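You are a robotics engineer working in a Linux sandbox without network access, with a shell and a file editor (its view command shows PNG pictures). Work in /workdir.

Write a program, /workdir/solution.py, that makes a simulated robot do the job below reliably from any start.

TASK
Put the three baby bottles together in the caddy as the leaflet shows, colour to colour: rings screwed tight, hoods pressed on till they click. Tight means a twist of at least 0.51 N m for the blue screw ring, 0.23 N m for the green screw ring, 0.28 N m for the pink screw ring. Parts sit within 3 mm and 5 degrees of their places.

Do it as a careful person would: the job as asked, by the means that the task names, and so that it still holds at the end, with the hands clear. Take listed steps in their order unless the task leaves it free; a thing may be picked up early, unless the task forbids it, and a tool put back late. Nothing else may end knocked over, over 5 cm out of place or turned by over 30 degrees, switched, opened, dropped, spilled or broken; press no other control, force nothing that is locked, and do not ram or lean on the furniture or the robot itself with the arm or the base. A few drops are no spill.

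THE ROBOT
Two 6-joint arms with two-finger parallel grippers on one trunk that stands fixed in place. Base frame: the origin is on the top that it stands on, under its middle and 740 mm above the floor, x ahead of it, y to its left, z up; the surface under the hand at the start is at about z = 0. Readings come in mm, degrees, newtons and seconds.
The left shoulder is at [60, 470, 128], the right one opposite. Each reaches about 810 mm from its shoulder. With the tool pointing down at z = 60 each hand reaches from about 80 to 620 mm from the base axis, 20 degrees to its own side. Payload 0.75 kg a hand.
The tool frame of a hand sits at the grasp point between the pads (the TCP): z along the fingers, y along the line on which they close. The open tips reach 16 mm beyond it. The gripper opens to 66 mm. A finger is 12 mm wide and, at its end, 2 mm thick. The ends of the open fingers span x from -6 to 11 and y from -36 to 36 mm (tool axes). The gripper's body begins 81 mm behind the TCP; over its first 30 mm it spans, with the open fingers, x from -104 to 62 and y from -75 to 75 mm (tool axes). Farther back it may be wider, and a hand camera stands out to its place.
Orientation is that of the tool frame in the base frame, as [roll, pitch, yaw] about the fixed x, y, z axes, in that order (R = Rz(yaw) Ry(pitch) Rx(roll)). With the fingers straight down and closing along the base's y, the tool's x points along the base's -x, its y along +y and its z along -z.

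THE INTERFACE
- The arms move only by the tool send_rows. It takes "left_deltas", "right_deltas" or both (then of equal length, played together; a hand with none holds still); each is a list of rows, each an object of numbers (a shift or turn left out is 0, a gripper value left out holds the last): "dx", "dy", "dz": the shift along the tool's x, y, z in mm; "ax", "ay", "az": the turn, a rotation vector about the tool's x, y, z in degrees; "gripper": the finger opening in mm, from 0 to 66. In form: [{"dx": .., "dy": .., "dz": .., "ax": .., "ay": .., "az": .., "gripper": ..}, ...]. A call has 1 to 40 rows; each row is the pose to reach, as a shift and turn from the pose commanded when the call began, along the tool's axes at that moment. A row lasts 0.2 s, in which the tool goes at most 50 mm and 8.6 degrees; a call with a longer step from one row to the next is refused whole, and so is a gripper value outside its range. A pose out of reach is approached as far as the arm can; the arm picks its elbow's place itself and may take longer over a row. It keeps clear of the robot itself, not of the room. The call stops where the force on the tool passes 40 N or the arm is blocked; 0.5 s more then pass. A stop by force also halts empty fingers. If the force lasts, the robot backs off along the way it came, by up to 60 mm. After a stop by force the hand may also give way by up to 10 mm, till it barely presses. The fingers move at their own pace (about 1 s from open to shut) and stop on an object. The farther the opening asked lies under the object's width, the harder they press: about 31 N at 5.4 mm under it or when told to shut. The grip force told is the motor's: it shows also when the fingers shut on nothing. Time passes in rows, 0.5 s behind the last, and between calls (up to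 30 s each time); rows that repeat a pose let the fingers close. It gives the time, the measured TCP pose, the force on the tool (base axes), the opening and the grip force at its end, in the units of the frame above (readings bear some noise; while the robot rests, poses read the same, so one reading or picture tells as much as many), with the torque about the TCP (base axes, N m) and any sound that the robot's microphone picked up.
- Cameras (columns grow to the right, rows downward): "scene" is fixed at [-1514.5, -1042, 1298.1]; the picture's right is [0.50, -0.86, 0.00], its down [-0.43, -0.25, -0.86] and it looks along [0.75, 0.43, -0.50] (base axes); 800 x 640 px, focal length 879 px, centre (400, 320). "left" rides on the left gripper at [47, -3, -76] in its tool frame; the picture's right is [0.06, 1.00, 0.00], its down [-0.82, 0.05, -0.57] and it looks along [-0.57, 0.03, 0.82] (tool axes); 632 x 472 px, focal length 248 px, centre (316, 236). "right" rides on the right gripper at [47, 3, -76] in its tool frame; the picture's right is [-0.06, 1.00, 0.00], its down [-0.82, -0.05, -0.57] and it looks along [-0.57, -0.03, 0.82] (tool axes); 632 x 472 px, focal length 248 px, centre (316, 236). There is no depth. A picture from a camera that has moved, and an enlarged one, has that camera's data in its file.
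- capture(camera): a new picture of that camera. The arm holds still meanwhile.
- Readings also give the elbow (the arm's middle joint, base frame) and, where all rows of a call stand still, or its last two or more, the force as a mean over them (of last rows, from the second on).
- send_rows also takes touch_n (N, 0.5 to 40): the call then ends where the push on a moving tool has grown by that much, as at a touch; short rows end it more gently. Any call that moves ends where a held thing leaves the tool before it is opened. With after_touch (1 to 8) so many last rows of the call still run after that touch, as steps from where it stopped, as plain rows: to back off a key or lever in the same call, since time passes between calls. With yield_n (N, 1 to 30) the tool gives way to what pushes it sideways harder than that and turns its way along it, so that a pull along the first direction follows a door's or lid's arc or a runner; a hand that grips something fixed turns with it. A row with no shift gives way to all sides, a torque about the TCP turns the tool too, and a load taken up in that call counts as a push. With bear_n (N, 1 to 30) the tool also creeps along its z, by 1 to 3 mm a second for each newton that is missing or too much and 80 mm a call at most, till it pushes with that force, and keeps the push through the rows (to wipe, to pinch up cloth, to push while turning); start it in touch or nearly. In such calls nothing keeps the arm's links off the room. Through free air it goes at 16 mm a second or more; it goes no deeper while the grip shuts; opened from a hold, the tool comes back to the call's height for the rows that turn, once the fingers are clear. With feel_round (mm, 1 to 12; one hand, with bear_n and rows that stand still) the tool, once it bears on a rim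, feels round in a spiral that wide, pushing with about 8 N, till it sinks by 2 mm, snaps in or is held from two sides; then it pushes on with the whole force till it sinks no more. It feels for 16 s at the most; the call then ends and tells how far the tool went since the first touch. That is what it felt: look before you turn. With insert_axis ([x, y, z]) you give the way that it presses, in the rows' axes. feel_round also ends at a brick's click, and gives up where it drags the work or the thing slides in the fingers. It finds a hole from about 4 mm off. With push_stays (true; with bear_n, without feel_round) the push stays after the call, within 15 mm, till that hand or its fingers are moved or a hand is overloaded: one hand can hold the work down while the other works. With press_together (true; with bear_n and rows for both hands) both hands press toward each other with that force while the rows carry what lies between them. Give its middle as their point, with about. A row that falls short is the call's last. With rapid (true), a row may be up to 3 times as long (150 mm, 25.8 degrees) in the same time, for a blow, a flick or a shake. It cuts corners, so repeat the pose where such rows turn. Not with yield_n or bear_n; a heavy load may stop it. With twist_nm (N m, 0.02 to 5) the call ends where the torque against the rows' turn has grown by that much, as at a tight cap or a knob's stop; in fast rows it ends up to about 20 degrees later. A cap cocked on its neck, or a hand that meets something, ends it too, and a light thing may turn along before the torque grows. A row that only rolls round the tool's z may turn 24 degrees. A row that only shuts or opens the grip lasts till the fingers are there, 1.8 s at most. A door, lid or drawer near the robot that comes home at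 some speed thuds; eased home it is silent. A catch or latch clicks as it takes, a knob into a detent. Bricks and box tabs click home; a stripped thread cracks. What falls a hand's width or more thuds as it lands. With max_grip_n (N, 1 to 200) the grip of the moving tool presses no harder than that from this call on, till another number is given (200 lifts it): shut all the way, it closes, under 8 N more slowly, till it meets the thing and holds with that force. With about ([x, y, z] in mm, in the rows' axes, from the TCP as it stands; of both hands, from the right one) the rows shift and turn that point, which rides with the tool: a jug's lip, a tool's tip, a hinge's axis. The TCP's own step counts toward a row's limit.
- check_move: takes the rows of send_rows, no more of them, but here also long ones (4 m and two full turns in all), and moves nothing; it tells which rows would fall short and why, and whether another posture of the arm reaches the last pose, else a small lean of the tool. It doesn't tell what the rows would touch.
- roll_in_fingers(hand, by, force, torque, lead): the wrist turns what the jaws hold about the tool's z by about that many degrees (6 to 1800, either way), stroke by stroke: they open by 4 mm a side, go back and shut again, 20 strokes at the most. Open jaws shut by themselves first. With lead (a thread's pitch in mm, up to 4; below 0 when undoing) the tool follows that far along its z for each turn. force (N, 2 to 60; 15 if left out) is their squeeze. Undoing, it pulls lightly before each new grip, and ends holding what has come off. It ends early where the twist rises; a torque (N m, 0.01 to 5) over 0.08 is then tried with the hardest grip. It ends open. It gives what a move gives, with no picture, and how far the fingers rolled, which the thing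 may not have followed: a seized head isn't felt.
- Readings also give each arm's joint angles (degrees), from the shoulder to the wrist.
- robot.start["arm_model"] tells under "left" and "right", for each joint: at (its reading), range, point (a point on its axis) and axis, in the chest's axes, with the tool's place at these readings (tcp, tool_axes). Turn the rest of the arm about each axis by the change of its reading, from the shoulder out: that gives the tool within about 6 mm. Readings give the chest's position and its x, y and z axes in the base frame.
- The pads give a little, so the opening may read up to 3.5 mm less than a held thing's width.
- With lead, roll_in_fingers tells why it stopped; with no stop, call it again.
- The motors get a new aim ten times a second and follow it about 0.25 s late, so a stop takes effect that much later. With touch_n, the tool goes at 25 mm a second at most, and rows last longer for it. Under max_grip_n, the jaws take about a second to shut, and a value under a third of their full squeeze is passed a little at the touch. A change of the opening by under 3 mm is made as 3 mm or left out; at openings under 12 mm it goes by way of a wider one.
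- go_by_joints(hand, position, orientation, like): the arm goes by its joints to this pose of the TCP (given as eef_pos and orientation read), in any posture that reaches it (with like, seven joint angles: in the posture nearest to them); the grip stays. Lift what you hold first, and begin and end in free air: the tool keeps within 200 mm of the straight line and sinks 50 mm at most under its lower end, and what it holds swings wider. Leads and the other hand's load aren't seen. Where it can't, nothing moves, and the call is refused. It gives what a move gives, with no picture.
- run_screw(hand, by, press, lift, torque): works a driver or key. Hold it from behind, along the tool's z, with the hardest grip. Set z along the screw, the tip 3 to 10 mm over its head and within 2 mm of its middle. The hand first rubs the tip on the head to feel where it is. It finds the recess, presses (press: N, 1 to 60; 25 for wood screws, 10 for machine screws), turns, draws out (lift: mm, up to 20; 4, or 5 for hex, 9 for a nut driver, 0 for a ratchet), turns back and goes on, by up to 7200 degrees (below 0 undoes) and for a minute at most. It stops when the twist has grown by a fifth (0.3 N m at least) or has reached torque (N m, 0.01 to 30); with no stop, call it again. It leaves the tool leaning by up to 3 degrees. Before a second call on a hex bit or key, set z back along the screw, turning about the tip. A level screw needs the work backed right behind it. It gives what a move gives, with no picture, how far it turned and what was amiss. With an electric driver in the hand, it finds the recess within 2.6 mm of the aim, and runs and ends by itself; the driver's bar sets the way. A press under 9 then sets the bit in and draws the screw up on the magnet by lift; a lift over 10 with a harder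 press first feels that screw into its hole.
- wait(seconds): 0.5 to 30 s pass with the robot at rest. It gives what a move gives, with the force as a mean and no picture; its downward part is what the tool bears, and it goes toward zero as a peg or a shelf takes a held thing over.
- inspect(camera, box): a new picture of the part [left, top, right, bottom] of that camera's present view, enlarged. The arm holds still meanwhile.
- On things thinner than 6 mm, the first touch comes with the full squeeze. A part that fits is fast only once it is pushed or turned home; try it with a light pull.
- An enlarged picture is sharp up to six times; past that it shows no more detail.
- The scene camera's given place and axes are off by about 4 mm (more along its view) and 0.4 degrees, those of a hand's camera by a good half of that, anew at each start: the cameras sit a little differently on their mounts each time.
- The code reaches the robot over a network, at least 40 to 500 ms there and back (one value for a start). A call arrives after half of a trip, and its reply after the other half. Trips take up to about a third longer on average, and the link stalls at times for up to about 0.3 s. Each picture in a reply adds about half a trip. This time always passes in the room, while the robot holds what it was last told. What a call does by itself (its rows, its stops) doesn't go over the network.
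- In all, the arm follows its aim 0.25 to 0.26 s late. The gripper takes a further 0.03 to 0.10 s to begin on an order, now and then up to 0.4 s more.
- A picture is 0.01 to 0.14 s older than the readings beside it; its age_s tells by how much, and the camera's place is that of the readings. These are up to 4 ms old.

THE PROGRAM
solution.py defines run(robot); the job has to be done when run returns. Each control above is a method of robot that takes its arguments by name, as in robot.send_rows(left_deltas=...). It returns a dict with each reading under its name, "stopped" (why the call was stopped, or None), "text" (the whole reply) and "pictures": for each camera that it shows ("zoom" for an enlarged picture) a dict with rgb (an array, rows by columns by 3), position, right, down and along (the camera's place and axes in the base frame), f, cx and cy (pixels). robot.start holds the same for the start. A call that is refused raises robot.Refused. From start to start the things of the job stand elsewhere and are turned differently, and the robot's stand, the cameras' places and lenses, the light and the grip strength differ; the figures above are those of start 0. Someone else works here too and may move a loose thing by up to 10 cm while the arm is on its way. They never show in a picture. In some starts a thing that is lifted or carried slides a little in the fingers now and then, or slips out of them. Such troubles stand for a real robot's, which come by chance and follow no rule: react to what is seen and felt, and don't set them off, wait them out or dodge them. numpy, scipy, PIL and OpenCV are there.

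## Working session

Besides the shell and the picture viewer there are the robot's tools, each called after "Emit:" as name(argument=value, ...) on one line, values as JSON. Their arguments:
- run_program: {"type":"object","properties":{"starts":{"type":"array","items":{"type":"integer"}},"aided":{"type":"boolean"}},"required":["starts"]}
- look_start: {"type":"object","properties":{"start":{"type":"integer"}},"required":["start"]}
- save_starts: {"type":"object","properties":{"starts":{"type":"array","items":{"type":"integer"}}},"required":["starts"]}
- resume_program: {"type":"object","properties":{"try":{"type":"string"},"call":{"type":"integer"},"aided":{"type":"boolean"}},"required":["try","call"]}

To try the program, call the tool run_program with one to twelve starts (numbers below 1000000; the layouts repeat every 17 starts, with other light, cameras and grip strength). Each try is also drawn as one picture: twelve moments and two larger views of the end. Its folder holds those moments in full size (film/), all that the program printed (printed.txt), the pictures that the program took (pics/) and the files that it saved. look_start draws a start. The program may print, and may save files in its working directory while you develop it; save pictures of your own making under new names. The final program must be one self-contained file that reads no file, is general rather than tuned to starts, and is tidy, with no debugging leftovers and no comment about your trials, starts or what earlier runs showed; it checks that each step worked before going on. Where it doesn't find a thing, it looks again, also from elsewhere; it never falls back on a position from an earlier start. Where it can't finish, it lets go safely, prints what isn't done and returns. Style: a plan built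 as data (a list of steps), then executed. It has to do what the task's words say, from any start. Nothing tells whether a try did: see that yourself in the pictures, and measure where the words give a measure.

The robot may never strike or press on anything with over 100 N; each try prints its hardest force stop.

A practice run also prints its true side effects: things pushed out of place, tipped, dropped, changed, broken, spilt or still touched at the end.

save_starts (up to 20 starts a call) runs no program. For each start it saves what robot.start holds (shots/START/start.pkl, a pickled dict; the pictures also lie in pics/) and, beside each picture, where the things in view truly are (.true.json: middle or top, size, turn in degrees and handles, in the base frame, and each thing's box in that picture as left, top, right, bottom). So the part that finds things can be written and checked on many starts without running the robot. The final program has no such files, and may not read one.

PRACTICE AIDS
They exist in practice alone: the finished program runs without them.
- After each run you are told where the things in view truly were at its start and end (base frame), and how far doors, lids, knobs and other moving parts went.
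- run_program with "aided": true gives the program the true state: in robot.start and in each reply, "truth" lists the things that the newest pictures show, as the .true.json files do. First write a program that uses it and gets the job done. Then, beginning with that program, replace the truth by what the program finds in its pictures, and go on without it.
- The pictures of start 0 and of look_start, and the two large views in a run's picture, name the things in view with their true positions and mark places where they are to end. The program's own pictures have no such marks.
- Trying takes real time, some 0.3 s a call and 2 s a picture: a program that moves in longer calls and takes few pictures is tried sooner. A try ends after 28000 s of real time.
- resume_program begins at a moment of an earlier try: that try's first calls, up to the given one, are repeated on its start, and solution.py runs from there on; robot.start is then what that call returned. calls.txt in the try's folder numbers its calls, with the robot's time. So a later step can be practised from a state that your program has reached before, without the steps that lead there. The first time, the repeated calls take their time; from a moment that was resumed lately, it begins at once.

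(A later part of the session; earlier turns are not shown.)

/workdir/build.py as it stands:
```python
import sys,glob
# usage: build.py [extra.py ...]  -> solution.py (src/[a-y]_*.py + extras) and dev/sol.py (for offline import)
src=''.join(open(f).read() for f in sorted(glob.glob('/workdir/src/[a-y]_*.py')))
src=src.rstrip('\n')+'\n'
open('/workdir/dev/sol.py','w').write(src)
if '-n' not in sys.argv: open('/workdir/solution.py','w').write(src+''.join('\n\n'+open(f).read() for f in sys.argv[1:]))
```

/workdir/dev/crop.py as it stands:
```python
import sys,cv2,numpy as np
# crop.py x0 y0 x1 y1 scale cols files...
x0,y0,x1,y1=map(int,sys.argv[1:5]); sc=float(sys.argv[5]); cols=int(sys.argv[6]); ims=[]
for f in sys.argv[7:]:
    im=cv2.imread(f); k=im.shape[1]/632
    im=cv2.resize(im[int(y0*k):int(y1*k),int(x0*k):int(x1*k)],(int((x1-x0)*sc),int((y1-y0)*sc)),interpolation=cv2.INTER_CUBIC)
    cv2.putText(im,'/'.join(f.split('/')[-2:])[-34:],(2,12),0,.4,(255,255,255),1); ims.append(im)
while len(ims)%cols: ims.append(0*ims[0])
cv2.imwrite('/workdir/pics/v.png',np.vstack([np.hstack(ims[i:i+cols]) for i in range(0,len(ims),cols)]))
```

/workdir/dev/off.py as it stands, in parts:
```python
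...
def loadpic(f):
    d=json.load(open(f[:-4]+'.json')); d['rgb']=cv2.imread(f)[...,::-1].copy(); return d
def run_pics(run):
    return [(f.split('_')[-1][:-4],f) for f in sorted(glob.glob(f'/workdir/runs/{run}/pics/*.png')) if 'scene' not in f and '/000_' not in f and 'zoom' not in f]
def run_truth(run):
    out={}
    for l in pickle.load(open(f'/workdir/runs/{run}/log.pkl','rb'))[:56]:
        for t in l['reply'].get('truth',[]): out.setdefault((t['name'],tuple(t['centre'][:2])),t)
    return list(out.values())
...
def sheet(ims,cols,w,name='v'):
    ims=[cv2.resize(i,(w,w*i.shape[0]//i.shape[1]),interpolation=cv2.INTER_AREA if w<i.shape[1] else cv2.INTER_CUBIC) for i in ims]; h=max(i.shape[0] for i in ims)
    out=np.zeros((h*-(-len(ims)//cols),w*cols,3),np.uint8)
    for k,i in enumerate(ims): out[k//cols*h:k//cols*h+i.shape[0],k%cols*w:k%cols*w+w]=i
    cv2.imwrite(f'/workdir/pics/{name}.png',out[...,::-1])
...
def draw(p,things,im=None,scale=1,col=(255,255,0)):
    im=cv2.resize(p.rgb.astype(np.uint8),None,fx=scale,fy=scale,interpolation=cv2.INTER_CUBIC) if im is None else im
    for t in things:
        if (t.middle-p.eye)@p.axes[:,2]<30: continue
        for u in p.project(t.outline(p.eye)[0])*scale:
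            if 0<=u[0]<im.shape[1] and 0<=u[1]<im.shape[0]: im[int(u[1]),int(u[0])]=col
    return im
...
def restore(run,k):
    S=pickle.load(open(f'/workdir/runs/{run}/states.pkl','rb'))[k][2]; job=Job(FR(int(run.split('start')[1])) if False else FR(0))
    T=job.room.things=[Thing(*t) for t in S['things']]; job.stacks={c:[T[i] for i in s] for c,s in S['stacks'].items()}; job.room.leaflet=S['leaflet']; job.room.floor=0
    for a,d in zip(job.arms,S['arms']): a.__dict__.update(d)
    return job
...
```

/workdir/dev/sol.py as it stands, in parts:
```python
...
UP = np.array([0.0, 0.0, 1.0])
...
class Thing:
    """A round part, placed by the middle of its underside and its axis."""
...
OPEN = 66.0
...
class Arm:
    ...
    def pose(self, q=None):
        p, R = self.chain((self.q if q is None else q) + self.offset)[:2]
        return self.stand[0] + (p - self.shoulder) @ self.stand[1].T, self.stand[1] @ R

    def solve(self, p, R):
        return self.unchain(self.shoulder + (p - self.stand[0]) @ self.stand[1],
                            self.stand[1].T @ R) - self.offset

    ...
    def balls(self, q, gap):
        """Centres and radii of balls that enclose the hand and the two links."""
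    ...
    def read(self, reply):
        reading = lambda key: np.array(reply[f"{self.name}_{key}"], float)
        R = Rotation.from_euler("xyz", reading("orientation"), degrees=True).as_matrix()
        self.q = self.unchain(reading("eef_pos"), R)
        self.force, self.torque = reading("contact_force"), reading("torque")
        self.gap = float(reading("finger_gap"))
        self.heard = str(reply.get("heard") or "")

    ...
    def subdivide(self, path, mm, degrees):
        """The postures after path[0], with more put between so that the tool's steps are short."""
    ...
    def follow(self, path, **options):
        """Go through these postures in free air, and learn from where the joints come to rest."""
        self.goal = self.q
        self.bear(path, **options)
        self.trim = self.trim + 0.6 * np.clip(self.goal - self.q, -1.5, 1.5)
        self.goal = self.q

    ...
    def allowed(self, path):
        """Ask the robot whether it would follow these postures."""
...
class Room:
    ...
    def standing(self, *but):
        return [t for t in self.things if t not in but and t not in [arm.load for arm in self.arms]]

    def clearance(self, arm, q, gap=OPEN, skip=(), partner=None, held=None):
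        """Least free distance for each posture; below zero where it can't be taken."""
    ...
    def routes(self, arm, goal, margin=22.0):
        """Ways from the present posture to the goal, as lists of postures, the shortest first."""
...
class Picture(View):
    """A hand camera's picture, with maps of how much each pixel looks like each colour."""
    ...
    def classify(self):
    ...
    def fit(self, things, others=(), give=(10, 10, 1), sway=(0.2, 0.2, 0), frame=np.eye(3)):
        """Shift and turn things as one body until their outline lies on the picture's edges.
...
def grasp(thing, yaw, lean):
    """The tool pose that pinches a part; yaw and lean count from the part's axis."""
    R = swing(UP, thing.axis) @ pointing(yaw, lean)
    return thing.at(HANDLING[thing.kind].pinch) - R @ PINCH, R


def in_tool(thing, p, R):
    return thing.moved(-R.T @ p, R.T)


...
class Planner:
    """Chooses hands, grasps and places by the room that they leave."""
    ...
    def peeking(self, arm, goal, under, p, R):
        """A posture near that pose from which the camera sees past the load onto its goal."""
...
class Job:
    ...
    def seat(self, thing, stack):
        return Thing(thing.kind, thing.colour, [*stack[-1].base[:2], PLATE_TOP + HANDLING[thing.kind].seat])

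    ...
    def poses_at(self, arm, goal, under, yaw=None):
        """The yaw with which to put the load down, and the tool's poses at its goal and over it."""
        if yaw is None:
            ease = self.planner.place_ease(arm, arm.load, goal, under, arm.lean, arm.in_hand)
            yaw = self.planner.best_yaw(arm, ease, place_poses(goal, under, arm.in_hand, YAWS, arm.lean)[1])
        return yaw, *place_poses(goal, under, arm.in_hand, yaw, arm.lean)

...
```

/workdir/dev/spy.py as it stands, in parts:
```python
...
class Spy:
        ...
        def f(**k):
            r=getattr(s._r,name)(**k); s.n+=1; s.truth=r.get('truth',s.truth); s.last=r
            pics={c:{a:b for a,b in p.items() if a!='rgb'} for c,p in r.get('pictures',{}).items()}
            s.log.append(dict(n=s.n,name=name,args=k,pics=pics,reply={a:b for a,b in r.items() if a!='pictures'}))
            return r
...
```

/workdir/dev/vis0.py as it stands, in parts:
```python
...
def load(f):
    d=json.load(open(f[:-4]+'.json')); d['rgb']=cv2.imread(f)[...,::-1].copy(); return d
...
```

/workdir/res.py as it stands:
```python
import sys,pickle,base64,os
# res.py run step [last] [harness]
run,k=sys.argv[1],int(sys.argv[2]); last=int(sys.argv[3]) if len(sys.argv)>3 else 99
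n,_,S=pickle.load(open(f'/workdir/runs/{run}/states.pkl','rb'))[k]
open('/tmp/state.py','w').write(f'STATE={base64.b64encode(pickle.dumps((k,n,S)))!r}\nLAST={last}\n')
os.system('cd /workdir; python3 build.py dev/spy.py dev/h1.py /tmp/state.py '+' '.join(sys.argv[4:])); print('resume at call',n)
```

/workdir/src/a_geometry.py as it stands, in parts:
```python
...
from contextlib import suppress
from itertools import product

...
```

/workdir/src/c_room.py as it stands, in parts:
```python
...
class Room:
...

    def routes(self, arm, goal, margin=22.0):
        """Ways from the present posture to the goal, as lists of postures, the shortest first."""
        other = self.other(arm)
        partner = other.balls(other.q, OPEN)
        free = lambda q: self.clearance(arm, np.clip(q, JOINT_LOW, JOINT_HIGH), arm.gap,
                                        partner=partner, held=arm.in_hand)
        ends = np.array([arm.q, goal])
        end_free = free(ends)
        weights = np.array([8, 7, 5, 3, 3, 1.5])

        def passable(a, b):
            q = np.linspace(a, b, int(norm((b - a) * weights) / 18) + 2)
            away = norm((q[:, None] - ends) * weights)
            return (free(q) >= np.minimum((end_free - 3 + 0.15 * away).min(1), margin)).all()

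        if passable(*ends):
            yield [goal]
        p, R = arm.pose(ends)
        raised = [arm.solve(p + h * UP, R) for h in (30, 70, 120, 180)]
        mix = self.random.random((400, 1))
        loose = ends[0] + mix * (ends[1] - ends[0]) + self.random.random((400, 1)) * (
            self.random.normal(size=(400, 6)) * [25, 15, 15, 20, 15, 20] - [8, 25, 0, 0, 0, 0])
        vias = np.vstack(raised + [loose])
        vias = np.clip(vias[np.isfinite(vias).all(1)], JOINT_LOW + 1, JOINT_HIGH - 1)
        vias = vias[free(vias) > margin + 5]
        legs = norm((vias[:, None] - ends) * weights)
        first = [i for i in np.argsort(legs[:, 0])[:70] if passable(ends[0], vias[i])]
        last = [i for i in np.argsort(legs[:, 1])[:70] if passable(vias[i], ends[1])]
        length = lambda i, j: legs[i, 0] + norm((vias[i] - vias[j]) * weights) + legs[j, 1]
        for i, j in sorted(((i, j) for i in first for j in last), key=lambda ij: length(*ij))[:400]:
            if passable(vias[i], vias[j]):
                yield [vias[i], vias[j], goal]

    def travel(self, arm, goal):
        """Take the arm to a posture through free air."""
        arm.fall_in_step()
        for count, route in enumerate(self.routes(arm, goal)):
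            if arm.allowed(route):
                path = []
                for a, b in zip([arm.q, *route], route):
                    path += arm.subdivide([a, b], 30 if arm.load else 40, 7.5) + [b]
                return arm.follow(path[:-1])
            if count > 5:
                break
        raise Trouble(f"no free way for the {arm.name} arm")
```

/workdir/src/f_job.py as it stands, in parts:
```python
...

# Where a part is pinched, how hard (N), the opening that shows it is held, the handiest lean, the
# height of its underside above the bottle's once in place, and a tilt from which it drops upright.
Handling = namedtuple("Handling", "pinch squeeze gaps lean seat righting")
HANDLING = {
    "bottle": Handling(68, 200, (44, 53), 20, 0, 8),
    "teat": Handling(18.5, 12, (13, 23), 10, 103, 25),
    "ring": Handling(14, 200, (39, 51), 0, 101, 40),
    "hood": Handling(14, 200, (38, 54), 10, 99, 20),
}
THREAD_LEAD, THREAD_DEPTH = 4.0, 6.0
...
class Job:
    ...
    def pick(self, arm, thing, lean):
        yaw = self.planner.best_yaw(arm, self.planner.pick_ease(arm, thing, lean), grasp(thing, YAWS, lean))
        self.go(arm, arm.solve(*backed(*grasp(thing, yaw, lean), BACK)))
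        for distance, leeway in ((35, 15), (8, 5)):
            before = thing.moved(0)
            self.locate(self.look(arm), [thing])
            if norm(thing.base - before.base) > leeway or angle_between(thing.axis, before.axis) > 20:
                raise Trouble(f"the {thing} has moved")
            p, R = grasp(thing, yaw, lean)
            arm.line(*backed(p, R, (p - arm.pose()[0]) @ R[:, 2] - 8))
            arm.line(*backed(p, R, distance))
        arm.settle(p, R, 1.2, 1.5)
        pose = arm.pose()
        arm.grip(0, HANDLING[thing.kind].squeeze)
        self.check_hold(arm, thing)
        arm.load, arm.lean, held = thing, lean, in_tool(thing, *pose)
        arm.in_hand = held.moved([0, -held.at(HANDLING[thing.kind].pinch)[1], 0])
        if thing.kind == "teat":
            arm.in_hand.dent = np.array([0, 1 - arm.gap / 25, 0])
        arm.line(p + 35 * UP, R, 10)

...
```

```bash
cd /workdir; grep -v "fit .* locate\|down " runs/040_start14/printed.txt | cut -c1-200 | head -120; ls runs/040_start14/pics | tail -8
```

```text
== 7 tighten ring blue n=245 real 0
  [245] screwing left lean 0 110.0..-220.0 wedge 0.0 [-0.08 -1.    0.  ]
  [280] wrench push [ -0.  -0. -15.] T [-0.14 -0.21  0.02] Tz 0.02 F [-7.8  9.4  4.3] 13 ringz 113.0 rel 266 byaw -30.0 tilt 0 cad [332.0, -25.0] -94.0 
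  [281] wrench push [ -0.  -5. -20.] T [-0.34 -0.04 -0.13] Tz -0.11 F [-12.4  29.7  12.4] 34 ringz 115.0 rel 265 byaw -30.0 tilt 12 cad [332.0, -25.0] -94.0 
  [282] wrench push [ -0.  -5. -20.] T [0.28 0.26 0.15] Tz 0.07 F [ 3.3  2.6 24.1] 24 ringz 115.0 rel 261 byaw -30.0 tilt 12 cad [332.0, -25.0] -94.0 
  [283] wrench push [ -0.  -5. -20.] T [0.54 0.21 0.35] Tz 0.27 F [ 7.2 -8.2 28.5] 31 ringz 115.0 rel 258 byaw -31.0 tilt 12 cad [332.0, -25.0] -94.0 
  [284] wrench push [ -0.  -5. -20.] T [-0.01 -0.07  0.47] Tz 0.47 F [-6.9 19.  15.5] 25 ringz 115.0 rel 256 byaw -32.0 tilt 12 cad [332.0, -25.0] -94.0 
  [285] wrench push [ -0.  -5. -20.] T [-0.21 -0.22  0.59] Tz 0.63 F [-10.6  23.6  13. ] 29 ringz 115.0 rel 254 byaw -34.0 tilt 12 cad [332.0, -25.0] -94.0 
  [286] wrench push [ -0.  -5. -20.] T [ 0.11 -0.02  0.75] Tz 0.73 F [-3.7 13.2 17.3] 22 ringz 115.0 rel 254 byaw -35.0 tilt 12 cad [332.0, -26.0] -94.0 
  [287] wrench push [ -0.  -5. -20.] T [ 0.   -0.06  0.8 ] Tz 0.79 F [-4.1 14.1 18. ] 23 ringz 115.0 rel 254 byaw -36.0 tilt 12 cad [332.0, -26.0] -94.0 
  [288] wrench push [ -0.  -0. -12.] T [ 0.41 -0.04  0.05] Tz 0.05 F [ 10.8 -15.6  10. ] 21 ringz 113.0 rel 255 byaw -36.0 tilt 1 cad [332.0, -26.0] -94.0 
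  [294] fit ring check_top sup 0.91 seen 0.76 d [ 0.3  0.4 -1.4] -> [340.6  56.6 111.6] tilt 0.1 | [338.0, 59.0, 113.0] yaw -141.0 tilt 0
== 8 put ring green n=294 real 144
  [305] picked green ring left lean -10 gap 42.2 | [431.0, 103.0, 42.0] yaw 38.0 tilt 0
  [308] fit ring see_load sup 0.89 seen 0.81 d [-0.2 -0.3  0.6] -> [369.4   7.1 185.4] tilt 0.6 | [368.0, 11.0, 186.0] yaw 68.0 tilt 0
  [308] fit ring see_load sup 0.90 seen 0.81 d [-0.2 -0.4  0.8] -> [369.3   7.1 185.7] tilt 0.5 | [368.0, 11.0, 186.0] yaw 68.0 tilt 0
  [327] fit ring see_load sup 0.92 seen 0.80 d [0.  0.  0.4] -> [342.   10.5 183.6] tilt 1.4 | [341.0, 14.0, 184.0] yaw 68.0 tilt 1
  [327] fit ring see_load sup 0.93 seen 0.81 d [0.  0.  0.3] -> [342.   10.5 183.6] tilt 2.2 | [341.0, 14.0, 184.0] yaw 68.0 tilt 1
  [336] placed green ring at [334.1 -28.5 119. ] | [333.0, -26.0, 119.0] yaw 68.0 tilt 0
  [339] fit ring check_top sup 0.89 seen 0.81 d [ 0.6 -0.4 -0.7] -> [334.3 -27.8 118.3] tilt 0.4 | [333.0, -26.0, 119.0] yaw 68.0 tilt 0
== 9 tighten ring green n=339 real 362
  [339] screwing right lean 0 220.0..-100.0 wedge 190.0 [-0.07 -1.    0.  ]
  [374] wrench push [ -0.  -0. -15.] T [-0.44  0.22  0.06] Tz 0.06 F [ 7.1  8.8 24.1] 27 ringz 113.0 rel 42 byaw 136.0 tilt 0 cad [331.0, -27.0] -94.0 
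  [375] wrench push [ -0.  -5. -20.] T [-0.74 -0.05  0.16] Tz 0.18 F [13.  23.6 18.1] 32 ringz 116.0 rel 41 byaw 137.0 tilt 11 cad [330.0, -27.0] -94.0 
  [376] wrench push [ -0.  -5. -20.] T [ 0.15 -0.3   0.13] Tz 0.19 F [-4.8 -1.6 10.2] 11 ringz 115.0 rel 38 byaw 137.0 tilt 11 cad [329.0, -28.0] -94.0 
  [377] wrench push [ -0.  -5. -20.] T [ 0.28 -0.3   0.25] Tz 0.31 F [-4.2 -1.8 11.5] 12 ringz 115.0 rel 35 byaw 137.0 tilt 11 cad [329.0, -28.0] -94.0 
  [378] wrench push [ -0.  -5. -20.] T [ 0.11 -0.36  0.27] Tz 0.34 F [-2.  -0.9 14.9] 15 ringz 115.0 rel 35 byaw 136.0 tilt 11 cad [329.0, -28.0] -94.0 
  [379] wrench push [ -0.  -5. -20.] T [-0.04 -0.26  0.38] Tz 0.43 F [-3.5  0.8 16.3] 17 ringz 115.0 rel 35 byaw 135.0 tilt 11 cad [329.0, -28.0] -94.0 
  [380] wrench push [ -0.  -0. -12.] T [ 0.54 -0.05  0.01] Tz 0.01 F [ -9.1 -13.9   7.1] 18 ringz 113.0 rel 35 byaw 135.0 tilt 1 cad [329.0, -28.0] -94.0 
  [386] fit ring check_top sup 0.95 seen 0.77 d [-0.3  0.1  0.3] -> [330.7 -29.5 113.3] tilt 1.1 | [329.0, -27.0, 113.0] yaw 171.0 tilt 0
== 10 put ring pink n=386 real 643
  [400] picked pink ring left lean 30 gap 46.1 | [419.0, 371.0, 42.0] yaw -166.0 tilt 1
  [404] fit ring see_load sup 0.95 seen 0.78 d [ 0.3 -0.4  1.8] -> [ 268.7 -111.1  183.8] tilt 1.1 | [267.0, -109.0, 185.0] yaw -176.0 tilt 0
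  [404] fit ring see_load sup 0.97 seen 0.78 d [0.1 0.  2.2] -> [ 268.5 -110.7  184.2] tilt 0.9 | [267.0, -109.0, 185.0] yaw -176.0 tilt 0
  [413] placed pink ring at [ 324.7 -112.7  119. ] | [324.0, -111.0, 119.0] yaw -176.0 tilt 0
  [416] fit ring check_top sup 0.94 seen 0.81 d [-0.2 -0.2 -0.5] -> [ 324.9 -113.   118.5] tilt 1.2 | [324.0, -111.0, 119.0] yaw -176.0 tilt 0
== 11 tighten ring pink n=416 real 751
  [416] screwing right lean 0 210.0..-110.0 wedge 190.0 [ 0.07  1.   -0.  ]
  [452] wrench push [ -0.  -0. -15.] T [ 0.22  0.01 -0.01] Tz -0.01 F [ 0.4 -2.6  6.7] 7 ringz 113.0 rel 35 byaw -100.0 tilt 0 cad [329.0, -28.0] -94.0 
  [453] wrench push [  0.   5. -20.] T [ 0.43 -0.09 -0.01] Tz -0.02 F [-13.2 -23.6  14.7] 31 ringz 115.0 rel 36 byaw -100.0 tilt 12 cad [329.0, -28.0] -94.0 
  [454] wrench push [  0.   5. -20.] T [-0.54  0.15  0.16] Tz 0.18 F [-4.4 -9.7 22.7] 25 ringz 115.0 rel 32 byaw -100.0 tilt 12 cad [329.0, -28.0] -94.0 
  [455] wrench push [  0.   5. -20.] T [-0.23  0.    0.37] Tz 0.36 F [ -9.6 -20.1  17.9] 29 ringz 115.0 rel 29 byaw -100.0 tilt 12 cad [329.0, -28.0] -94.0 
  [456] wrench push [  0.   5. -20.] T [-0.47  0.33  0.45] Tz 0.51 F [-2.4 -9.3 23.5] 25 ringz 115.0 rel 29 byaw -101.0 tilt 12 cad [329.0, -28.0] -94.0 
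  [457] wrench push [ -0.  -0. -12.] T [ 0.02 -0.09  0.08] Tz 0.08 F [ 9.4 13.4  7.4] 18 ringz 113.0 rel 28 byaw -100.0 tilt 0 cad [329.0, -27.0] -94.0 
  [463] fit ring check_top sup 0.84 seen 0.77 d [-0.2 -0.1 -0. ] -> [ 324.5 -114.   113. ] tilt 0.7 | [324.0, -112.0, 113.0] yaw -72.0 tilt 0
== 12 put hood blue n=463 real 1037
  [474] picked blue hood right lean 20 gap 43.2 | [229.0, -277.0, 61.0] yaw -166.0 tilt 0
TROUBLE 474 no free way for the right arm
  [479] fit hood see_load sup 0.32 seen 0.68 d [ 1.6 -0.2 -0.8] -> [ 240.2 -269.1   45. ] tilt 0.7 | [242.0, -268.0, 46.0] yaw -165.0 tilt 1
  [479] fit hood see_load sup 0.34 seen 0.68 d [ 3.8 -0.6 -1.1] -> [ 242.4 -269.5   44.7] tilt 7.6 | [242.0, -268.0, 46.0] yaw -165.0 tilt 1
  [485] placed blue hood at [ 240.  -270.    25.1] | [244.0, -267.0, 26.0] yaw -166.0 tilt 0
  [488] notice blue hood True [ 244.1 -268.6   25.1] axis [0. 0. 1.] | [244.0, -267.0, 26.0] yaw -166.0 tilt 0
  [501] picked blue hood right lean 20 gap 42.2 | [246.0, -267.0, 61.0] yaw -166.0 tilt 0
  [504] fit hood see_load sup 0.27 seen 0.67 d [-0.1 -0.5 -1. ] -> [309.3  55.9 224.6] tilt 0.2 | [306.0, 55.0, 225.0] yaw 105.0 tilt 0
  [504] fit hood see_load sup 0.28 seen 0.66 d [-0.2 -1.7 -1.9] -> [309.2  54.7 223.7] tilt 6.2 | [306.0, 55.0, 225.0] yaw 105.0 tilt 0
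TROUBLE 504 the blue hood is not seen in the fingers
  [508] fit hood see_load sup 0.24 seen 0.67 d [ 0.2 -0.9 -0.9] -> [208.6 122.7  45.5] tilt 0.2 | [206.0, 122.0, 45.0] yaw 125.0 tilt 0
  [508] fit hood see_load sup 0.20 seen 0.68 d [-0.1  0.6 -4.3] -> [208.3 124.2  42.2] tilt 3.3 | [206.0, 122.0, 45.0] yaw 125.0 tilt 0
  [514] placed blue hood at [210.  120.   25.1] | [207.0, 122.0, 26.0] yaw 125.0 tilt 0
  [517] notice blue hood True [209.5 121.5  25.1] axis [0. 0. 1.] | [207.0, 122.0, 26.0] yaw 125.0 tilt 0
  [531] picked blue hood left lean 10 gap 42.6 | [209.0, 123.0, 60.0] yaw 124.0 tilt 0
  [534] fit hood see_load sup 0.34 seen 0.63 d [ 0.2 -0.4 -0.5] -> [351.1  40.8 228.4] tilt 0.8 | [349.0, 43.0, 230.0] yaw 135.0 tilt 0
  [534] fit hood see_load sup 0.35 seen 0.62 d [ 0.1  0.  -0.5] -> [351.   41.2 228.5] tilt 2.5 | [349.0, 43.0, 230.0] yaw 135.0 tilt 0
TROUBLE 534 the blue hood is not seen in the fingers
TROUBLE the blue hood is not seen in the fingers
Traceback (most recent call last):
  File "solution.py", line 1602, in run
    try: getattr(job,action)(kind,colour); break
         ~~~~~~~~~~~~~~~~~~~^^^^^^^^^^^^^
  File "solution.py", line 1422, in put
    self.place(arm, stack)
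    ~~~~~~~~~~^^^^^^^^^^^^
  File "solution.py", line 1346, in place
    self.locate(picture, stack, [self.see_load(arm, picture)])
                                 ~~~~~~~~~~~~~^^^^^^^^^^^^^^
  File "solution.py", line 1281, in see_load
    raise Trouble(f"the {arm.load} is not seen in the fingers")
<run_path>.Trouble: the blue hood is not seen in the fingers
calls 534 real 1262
578_right.json
578_right.png
584_left.json
584_left.png
587_left.json
587_left.png
595_left.json
595_left.png
```

```bash
cd /workdir; ls runs/040_start14/pics/*.png | tail -14 | tr '\n' ' '; python3 dev/crop.py 116 0 516 330 1.5 2 $(ls runs/040_start14/pics/*.png | tail -8 | sed -n '1,2p;7,8p')
```

```text
runs/040_start14/pics/480_right.png runs/040_start14/pics/522_right.png runs/040_start14/pics/525_right.png runs/040_start14/pics/528_right.png runs/040_start14/pics/539_right.png runs/040_start14/pics/548_right.png runs/040_start14/pics/551_right.png runs/040_start14/pics/554_right.png runs/040_start14/pics/565_right.png runs/040_start14/pics/569_right.png runs/040_start14/pics/578_right.png runs/040_start14/pics/584_left.png runs/040_start14/pics/587_left.png runs/040_start14/pics/595_left.png 
```

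View /workdir/pics/v.png

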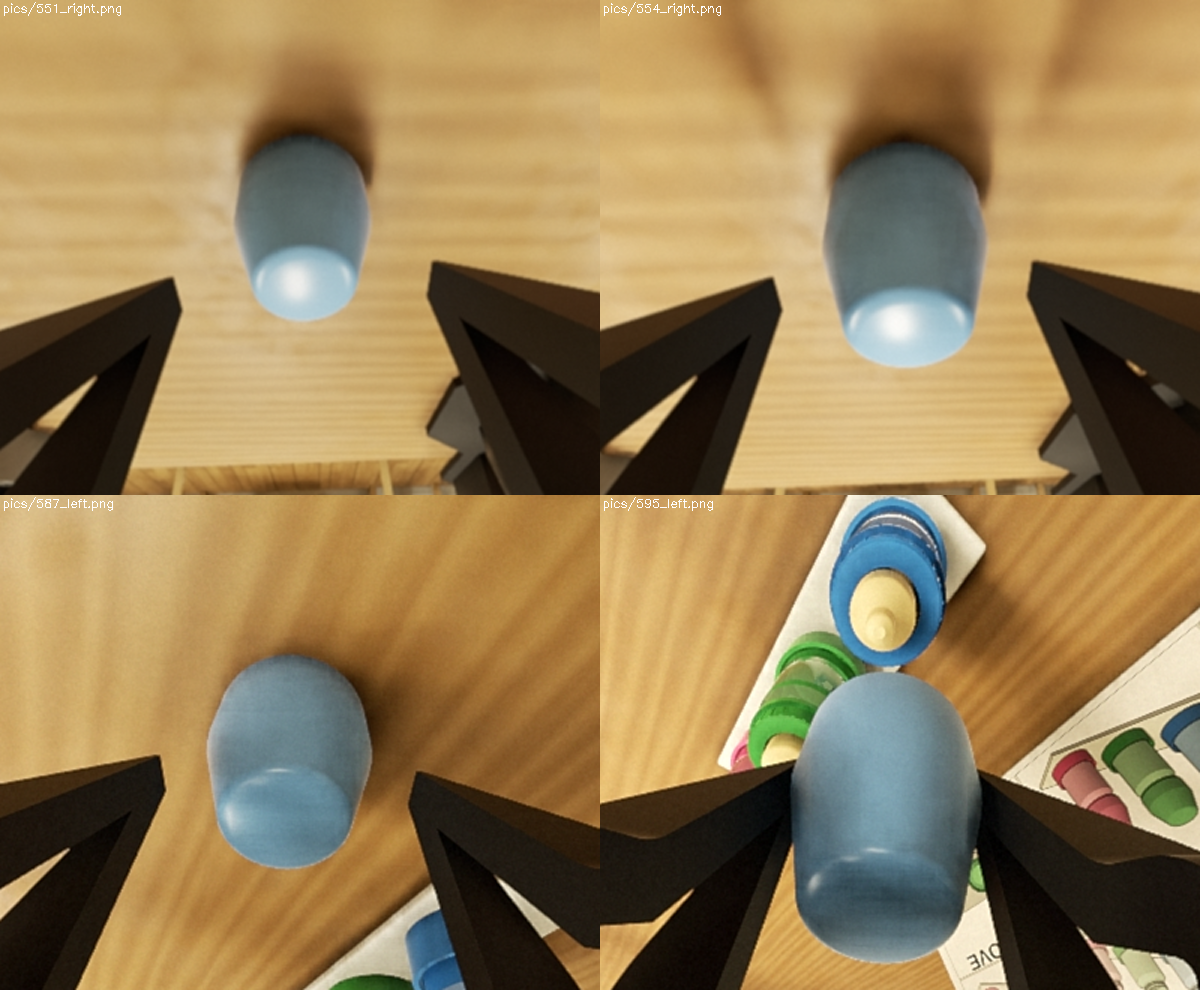

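```bash
cd /workdir; cat dev/t9.py; python3 - <<'EOF'
import pickle
F=pickle.load(open('/workdir/runs/040_start14/fits.pkl','rb'))
print([(f['n'],f['who'],f['hand']) for f in F if f['who']=='see_load'])
L=pickle.load(open('/workdir/runs/040_start14/log.pkl','rb'))
print([l['n'] for l in L if l['name']=='capture'])
for l in L:
    if 473<=l['n']<=476: print(l['n'],l['name'],l['reply']['text'][:300])
EOF
```

```text
import sys; sys.path.insert(0,'/workdir/dev')
from off import *
run=sys.argv[1]
job=restore(run,min(pickle.load(open(f'/workdir/runs/{run}/states.pkl','rb'))))
np.set_printoptions(precision=2,suppress=True,linewidth=200,floatmode='fixed',sign=' ')
for n,a,q0,aims,q1,l in moves(run,job.arms):
    if not int(sys.argv[2])<=n<=int(sys.argv[3]): continue
    a.trim=a.drag=np.zeros(6)
    w=a.weight(q1); mid=a.lead(q1,0)
    print(n,len(aims)-1,'daim',aims[-1]-aims[0],'dq',q1-q0,'lag',aims[-1]-q1-mid)
[(308, 'see_load', 'left'), (308, 'see_load', 'left'), (327, 'see_load', 'left'), (327, 'see_load', 'left'), (404, 'see_load', 'left'), (404, 'see_load', 'left'), (479, 'see_load', 'right'), (479, 'see_load', 'right'), (504, 'see_load', 'right'), (504, 'see_load', 'right'), (508, 'see_load', 'right'), (508, 'see_load', 'right'), (534, 'see_load', 'left'), (534, 'see_load', 'left')]
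[249, 294, 297, 300, 308, 327, 339, 345, 386, 392, 395, 404, 416, 423, 463, 466, 469, 479, 488, 491, 494, 504, 508, 517, 523, 526, 534]
473 send_rows time_s: 749.7
left_eef_pos: [333.1, 494.1, 275.0]
left_orientation: [-179.7, -13.1, -175.0]
left_contact_force: [1.2, 0.6, -0.7]
left_mean force: [0.7, -0.01, 0.0]
left_torque: [0.03, -0.03, 0.04]
left_finger_gap: 65.9
left_grasp_force: 0.0
left_joint angles: [-5.2, -7.1, 0.0, 90.2, 0.3, 110.1, -0.2
474 send_rows time_s: 751.4
left_eef_pos: [333.1, 494.1, 275.0]
left_orientation: [-179.7, -13.1, -175.0]
left_contact_force: [0.6, -0.7, -0.3]
left_torque: [-0.02, 0.0, -0.02]
left_finger_gap: 65.9
left_grasp_force: 0.0
left_joint angles: [-5.2, -7.1, 0.0, 90.2, 0.3, 110.1, -0.2]
left_elbow: [82.0, 472.0, 433.1]
475 send_rows time_s: 754.3
left_eef_pos: [333.1, 494.1, 275.0]
left_orientation: [-179.7, -13.1, -175.0]
left_contact_force: [1.7, -0.2, 0.0]
left_mean force: [0.42, 0.13, 0.12]
left_torque: [-0.03, 0.01, 0.02]
left_finger_gap: 65.9
left_grasp_force: 0.1
left_joint angles: [-5.2, -7.2, 0.0, 90.2, 0.3, 110.1, -0.
476 send_rows time_s: 756.1
left_eef_pos: [333.1, 494.1, 275.1]
left_orientation: [-179.7, -13.1, -175.0]
left_contact_force: [0.4, 0.4, 0.3]
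left_torque: [-0.01, -0.02, 0.03]
left_finger_gap: 65.9
left_grasp_force: 0.1
left_joint angles: [-5.2, -7.2, 0.0, 90.2, 0.3, 110.1, -0.2]
left_elbow: [82.0, 472.0, 433.1]
```

```bash
cd /workdir; cat > dev/t13.py <<'EOF'
import sys; sys.path.insert(0,'/workdir/dev')
from off import *
run='040_start14'; job=restore(run,12); job.planner=Planner(job.room); np.set_printoptions(precision=2)
L={l['n']:l for l in pickle.load(open(f'/workdir/runs/{run}/log.pkl','rb'))}
F=pickle.load(open(f'/workdir/runs/{run}/fits.pkl','rb')); caps=[n for n in L if L[n]['name']=='capture']
files=run_pics(run)[-len(caps):]
for f in F[1::2]+F[::2]:
    if f['who']=='see_load' and f['things'][0][0]=='hood' and f['k']['give'][0]<1:
        h,fn=files[caps.index(f['n'])]; a=job.arms[h=='right']; a.gap=f['gap']; p=Picture(a,loadpic(fn)); p.classify()
        out=[]
        for d in (0,.04,.06,.08,.1,.12,.14,.16):
            t=Thing(*f['things'][0][:4],p.tool[1][:,1]*d); r=p.fit([t],**f['k']); out.append(r.support)
        print(f['n'],a.gap,np.array(out))
        if f['n']==534: sheet([draw(p,[Thing(*f['things'][0][:4],p.tool[1][:,1]*d)],scale=2)[150:700,400:860] for d in (0,.1)],2,460)
for a in job.arms: a.read(L[474]['reply'])
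arm=job.arms[1]; thing=[t for t in job.room.things if str(t)=='blue hood'][0]; stack=job.stacks['blue']
arm.load,arm.lean=thing,20; arm.in_hand=in_tool(thing,*grasp(thing,0,20))
before=job.seat(thing,stack); yaw,_,over=job.poses_at(arm,before,stack); q=job.planner.peeking(arm,before,stack,*over)
print(yaw,arm.q,q,job.room.clearance(arm,np.array([arm.q,q]),arm.gap,held=arm.in_hand,partner=job.arms[0].balls(job.arms[0].q,OPEN)))
for k in range(5): print([np.array(r).round() for r,_ in zip(job.room.routes(arm,q),range(1))])
EOF
python3 dev/t13.py
```

```text
479 43.2 [0.32 0.37 0.42 0.45 0.62 0.68 0.79 0.78]
504 42.2 [0.27 0.43 0.49 0.62 0.83 0.88 0.94 0.83]
508 42.2 [0.24 0.38 0.47 0.56 0.75 0.85 0.96 0.94]
534 42.2 [0.34 0.59 0.62 0.64 0.84 0.91 0.91 0.81]
90.0 [  37.21   -0.35  127.86   17.15   67.47 -141.63] [ 61.21  38.75  34.2   10.77  89.37 -28.  ] [27.15 33.81]
[]
[]
[]
[array([[  37.,    3.,  111.,    8.,   66., -129.],
       [  47.,   25.,   60.,   -0.,   85.,  -63.],
       [  61.,   39.,   34.,   11.,   89.,  -28.]])]
[]
```

View /workdir/pics/v.png

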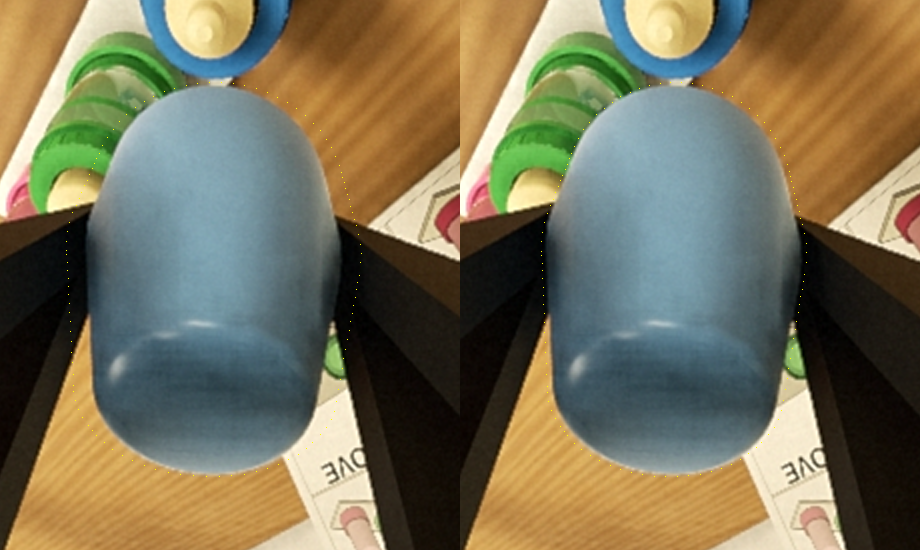

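```bash
cd /workdir; cat >> dev/t13.py <<'EOF'
room=job.room; partner=job.arms[0].balls(job.arms[0].q,OPEN)
Q=np.linspace(arm.q,q,15); print(room.clearance(arm,Q,arm.gap,held=arm.in_hand,partner=partner)); print(arm.pose(Q)[0].round())
p,R=arm.pose(); Q=np.array([arm.solve(p+h*UP,R) for h in (30,70,120,180)]); print(Q,room.clearance(arm,Q,arm.gap,held=arm.in_hand,partner=partner))
import time
for m in (22,15,8):
    t=time.time(); print(m,[len([r for r,_ in zip(room.routes(arm,q,m),range(3))]) for k in range(5)],time.time()-t)
print([(str(t),t.base.round()) for t in room.standing()])
EOF
python3 dev/t13.py | tail -28
```

```text
[array([[  37.,    3.,  111.,    8.,   66., -129.],
       [  47.,   25.,   60.,   -0.,   85.,  -63.],
       [  61.,   39.,   34.,   11.,   89.,  -28.]])]
[]
[ 27.15  38.58  43.99  26.81   6.38 -14.34 -33.52 -23.64  -1.75 -15.17 -15.55   4.34  21.55  23.48  33.81]
[[ 228. -279.   58.]
 [ 249. -254.   69.]
 [ 267. -228.   81.]
 [ 284. -201.   93.]
 [ 298. -175.  105.]
 [ 309. -148.  117.]
 [ 318. -122.  130.]
 [ 325.  -96.  142.]
 [ 329.  -71.  155.]
 [ 332.  -47.  167.]
 [ 331.  -24.  179.]
 [ 329.   -2.  191.]
 [ 325.   19.  202.]
 [ 318.   38.  213.]
 [ 310.   56.  223.]]
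[[  37.2    -3.87  125.12   16.55   73.49 -139.85]
 [  37.19   -7.56  120.63   16.06   81.4  -137.68]
 [  37.17  -10.6   113.74   15.88   91.01 -135.16]
 [  37.15  -12.07  103.64   16.21  102.21 -132.21]] [ 57.15  97.15 139.92 168.63]
22 [0, 1, 0, 0, 1] 12.282845973968506
15 [0, 0, 0, 0, 0] 12.641074180603027
8 [0, 3, 0, 3, 0] 12.52462649345398
[('blue cup', array([340.,  56.,  10.])), ('green cup', array([331., -30.,  10.])), ('pink cup', array([ 325., -114.,   10.])), ('blue bottle', array([340.,  56.,  10.])), ('blue ring', array([340.,  56., 105.])), ('green bottle', array([331., -30.,  10.])), ('green ring', array([331., -30., 105.])), ('green hood', array([ 362., -542.,    0.])), ('pink bottle', array([ 325., -114.,   10.])), ('pink ring', array([ 325., -114.,  105.])), ('pink hood', array([ 345., -372.,    0.])), ('teat', array([340.,  56., 113.])), ('teat', array([331., -30., 113.])), ('teat', array([ 325., -114.,  113.]))]
```

```bash
cd /workdir; python3 - <<'EOF'
f='src/c_room.py'; s=open(f).read()
s=s.replace('''        p, R = arm.pose(ends)
''','''        p, R = arm.pose(np.linspace(*ends, 7))
''')
s=s.replace('''        for i, j in sorted(((i, j) for i in first for j in last), key=lambda ij: length(*ij))[:400]:
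            if passable(vias[i], vias[j]):
                yield [vias[i], vias[j], goal]
''','''        pairs = sorted(product(first, last), key=lambda pair: length(*pair))
        while pairs:        # ever more are passed over, to get to the long ways round in good time
            i, j = pairs[0]
            pairs = pairs[1 + (len(first) * len(last) - len(pairs)) // 40:]
            if passable(vias[i], vias[j]):
                yield [vias[i], vias[j], goal]
''')
s=s.replace('''        for count, route in enumerate(self.routes(arm, goal)):
            if arm.allowed(route):
                path = []
                for a, b in zip([arm.q, *route], route):
                    path += arm.subdivide([a, b], 30 if arm.load else 40, 7.5) + [b]
                return arm.follow(path[:-1])
            if count > 5:
                break
''','''        for margin in (22, 18, 12):
            for route in islice(self.routes(arm, goal, margin), 4):
                if arm.allowed(route):
                    path = []
                    for a, b in zip([arm.q, *route], route):
                        path += arm.subdivide([a, b], 30 if arm.load else 40, 7.5) + [b]
                    return arm.follow(path[:-1])
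''').replace("def routes(self, arm, goal, margin=22.0)","def routes(self, arm, goal, margin)")
open(f,'w').write(s)
f='src/a_geometry.py'; s=open(f).read()
s=s.replace("from itertools import product","from itertools import islice, product")
open(f,'w').write(s)
f='src/f_job.py'; s=open(f).read()
s=s.replace('''# Where a part is pinched, how hard (N), the opening that shows it is held, the handiest lean, the
# height of its underside above the bottle's once in place, and a tilt from which it drops upright.
Handling = namedtuple("Handling", "pinch squeeze gaps lean seat righting")
HANDLING = {
    "bottle": Handling(68, 200, (44, 53), 20, 0, 8),
    "teat": Handling(18.5, 12, (13, 23), 10, 103, 25),
    "ring": Handling(14, 200, (39, 51), 0, 101, 40),
    "hood": Handling(14, 200, (38, 54), 10, 99, 20),
}''','''# Where a part is pinched, how hard (N), the openings that show it is held and under which it gives,
# the handiest lean, its height above the bottle's foot once in place, and a tilt that it rights from.
Handling = namedtuple("Handling", "pinch squeeze gaps soft lean seat righting")
HANDLING = {
    "bottle": Handling(68, 200, (44, 53), 40, 20, 0, 8),
    "teat": Handling(18.5, 12, (13, 23), 25, 10, 103, 25),
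    "ring": Handling(14, 200, (39, 51), 38, 0, 101, 40),
    "hood": Handling(14, 200, (37, 52), 49.3, 10, 99, 20),
}''')
s=s.replace('''        if thing.kind == "teat":
            arm.in_hand.dent = np.array([0, 1 - arm.gap / 25, 0])
''','''        arm.in_hand.dent = np.array([0, max(1 - arm.gap / HANDLING[thing.kind].soft, 0), 0])
''')
open(f,'w').write(s)
EOF
python3 build.py -n; sed -i 's/job.room.routes(arm,q)/job.room.routes(arm,q,22)/' dev/t13.py;  python3 dev/t13.py | tail -4 | cut -c1-150;  python3 res.py 040_start14 12 99
```

```text
22 [3, 3, 3, 3, 3] 6.109338283538818
15 [3, 3, 3, 3, 3] 6.837283372879028
8 [3, 3, 3, 3, 3] 7.038839340209961
[('blue cup', array([340.,  56.,  10.])), ('green cup', array([331., -30.,  10.])), ('pink cup', array([ 325., -114.,   10.])), ('blue bottle', array(
resume at call 463
```

Emit:
resume_program(try="runs/040_start14", call=463, aided=true)

```text
start 14: the program ran to its end; ended at 1100 s after 267 calls; force stops 0; side effects: none; picture: runs/041_start14/film.png
truly, at the start (base frame, mm): bottle caddy middle [332.0, -25.0, 17.0], turned -94.0 degrees; blue baby bottle middle [330.0, -273.0, 53.0], turned 10.0 degrees; bottle teat middle [256.0, 233.0, 20.0], turned -163.0 degrees; green baby bottle middle [176.0, -80.0, 53.0], turned -137.0 degrees; bottle teat middle [197.0, 5.0, 20.0], turned 69.0 degrees; pink baby bottle middle [435.0, -298.0, 53.0], turned -64.0 degrees; bottle teat middle [230.0, 109.0, 20.0], turned -54.0 degrees; blue screw ring middle [397.0, 216.0, 8.0], turned 137.0 degrees; blue bottle hood middle [229.0, -277.0, 26.0], turned -165.0 degrees; green screw ring middle [432.0, 102.0, 8.0], turned 38.0 degrees; green bottle hood middle [364.0, -540.0, 26.0], turned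 -125.0 degrees; pink screw ring middle [418.0, 372.0, 8.0], turned -166.0 degrees; pink bottle hood middle [346.0, -369.0, 26.0], turned 48.0 degrees; baby bottle leaflet middle [602.0, 36.0, 133.0], turned -94.0 degrees
truly, at the end (base frame, mm): bottle caddy middle [329.0, -28.0, 17.0], turned -94.0 degrees; blue baby bottle middle [335.0, 56.0, 63.0], turned -38.0 degrees; bottle teat middle [324.0, -112.0, 132.0], turned 144.0 degrees; green baby bottle middle [329.0, -28.0, 63.0], turned 136.0 degrees; bottle teat middle [329.0, -29.0, 132.0], turned -18.0 degrees; pink baby bottle middle [323.0, -112.0, 63.0], turned -103.0 degrees; bottle teat middle [334.0, 55.0, 132.0], turned -117.0 degrees; blue screw ring middle [335.0, 56.0, 113.0], turned -143.0 degrees; blue bottle hood middle [335.0, 56.0, 135.0], turned 110.0 degrees; green screw ring middle [329.0, -28.0, 113.0], turned 172.0 degrees; green bottle hood middle [329.0, -28.0, 135.0], turned -53.0 degrees; pink bottle hood middle [323.0, -112.0, 135.0], turned 78.0 degrees
176.0, -90.0, 46.0] yaw 97.0 tilt 0
  [683] fit hood see_load sup 0.52 seen 0.79 d [-0.9  1.3  0.9] -> [176.3 -88.2  44.9] tilt 10.5 | [176.0, -90.0, 46.0] yaw 97.0 tilt 0
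  [685] down 3 at [180.6 -89.6   9.2] F [2.7 3.5 4.6]
  [686] down 3 at [181.2 -89.3   0.6] F [1.7 3.2 5.1]
  [687] down 1 at [180.8 -89.3  -1. ] F [-0.1 -1.2 12.2]
  [689] placed pink hood at [180.  -90.   25.1] | [178.0, -88.0, 26.0] yaw 97.0 tilt 0
  [692] notice pink hood True [179.6 -89.7  25.1] axis [0. 0. 1.] | [178.0, -88.0, 26.0] yaw 97.0 tilt 0
  [695] fit hood locate sup 0.90 seen 1.00 d [-0.3  0.9 -0.1] -> [179.4 -88.7  25. ] tilt 0.1 | [178.0, -88.0, 26.0] yaw 97.0 tilt 0
  [698] fit hood locate sup 0.82 seen 1.00 d [-0.1  0.  -0.2] -> [179.3 -88.7  24.9] tilt 0.1 | [178.0, -88.0, 26.0] yaw 97.0 tilt 0
  [703] picked pink hood right lean 10 gap 43.2 | [177.0, -88.0, 61.0] yaw 98.0 tilt 1
  [706] fit hood see_load sup 0.88 seen 0.71 d [ 0.5 -1.3  0.5] -> [321.4 -93.4 228.6] tilt 1.3 | [319.0, -93.0, 230.0] yaw 78.0 tilt 0
  [706] fit hood see_load sup 0.90 seen 0.72 d [ 0.4 -1.2  0.6] -> [321.3 -93.2 228.7] tilt 2.7 | [319.0, -93.0, 230.0] yaw 78.0 tilt 0
  [706] fit ring locate sup 0.68 seen 0.92 d [ 0.4  0.6 -0.1] -> [ 325.1 -112.3  112.9] tilt 0.2 | [323.0, -111.0, 113.0] yaw -74.0 tilt 0
  [709] down 3 at [ 325.4 -111.1  152.6] F [1.  3.5 5.8]
  [710] down 3 at [ 325.7 -111.8  142.5] F [2.2 2.2 5.5]
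  [711] down 3 at [ 325.2 -112.3  132.6] F [2.3 1.9 5.4]
  [712] down 3 at [ 325.3 -112.3  123.7] F [2.7 2.3 5.7]
  [713] down 3 at [ 324.3 -112.2  115.4] F [1.9 2.9 5. ]
  [714] down 3 at [ 326.  -112.7  108.6] F [ 1.  -0.8  8. ]
  [715] press -8.0 F [-1.2 -2.8 -2.7] z 131.7 
  [716] press -12.0 F [ 0.  -1.3 -0.3] z 131.9 
  [717] press -16.0 F [0.8 0.9 2.4] z 131.8 
  [718] press -20.0 F [-0.3 -2.3  3. ] z 131.6 
  [719] press -24.0 F [0.8 0.2 8.5] z 131.3 
  [720] press -28.0 F [ 3.1  2.8 13.1] z 131.0 
  [721] press -32.0 F [ 7.1  8.1 20. ] z 130.8 
  [722] HEARD snap STOP None
  [722] press -36.0 F [ 2.7  0.8 16.1] z 129.9 snap
  [723] relax miss [ 325.1 -115.4  107.2] F [-0.7 -1.8 -3.8]
  [725] placed pink hood at [ 325.1 -112.   134.1] | [323.0, -112.0, 135.0] yaw 78.0 tilt 0
  [728] fit hood locate sup 0.85 seen 1.00 d [ 0.1 -1.5 -0.3] -> [ 325.  -113.8  133.8] tilt 0.2 | [323.0, -112.0, 135.0] yaw 78.0 tilt 0
  [728] fit hood check_top sup 0.92 seen 1.00 d [-0.2 -1.5 -0.7] -> [ 325.  -115.   133.4] tilt 4.1 | [323.0, -112.0, 135.0] yaw 78.0 tilt 0
calls 730 real 1040
```

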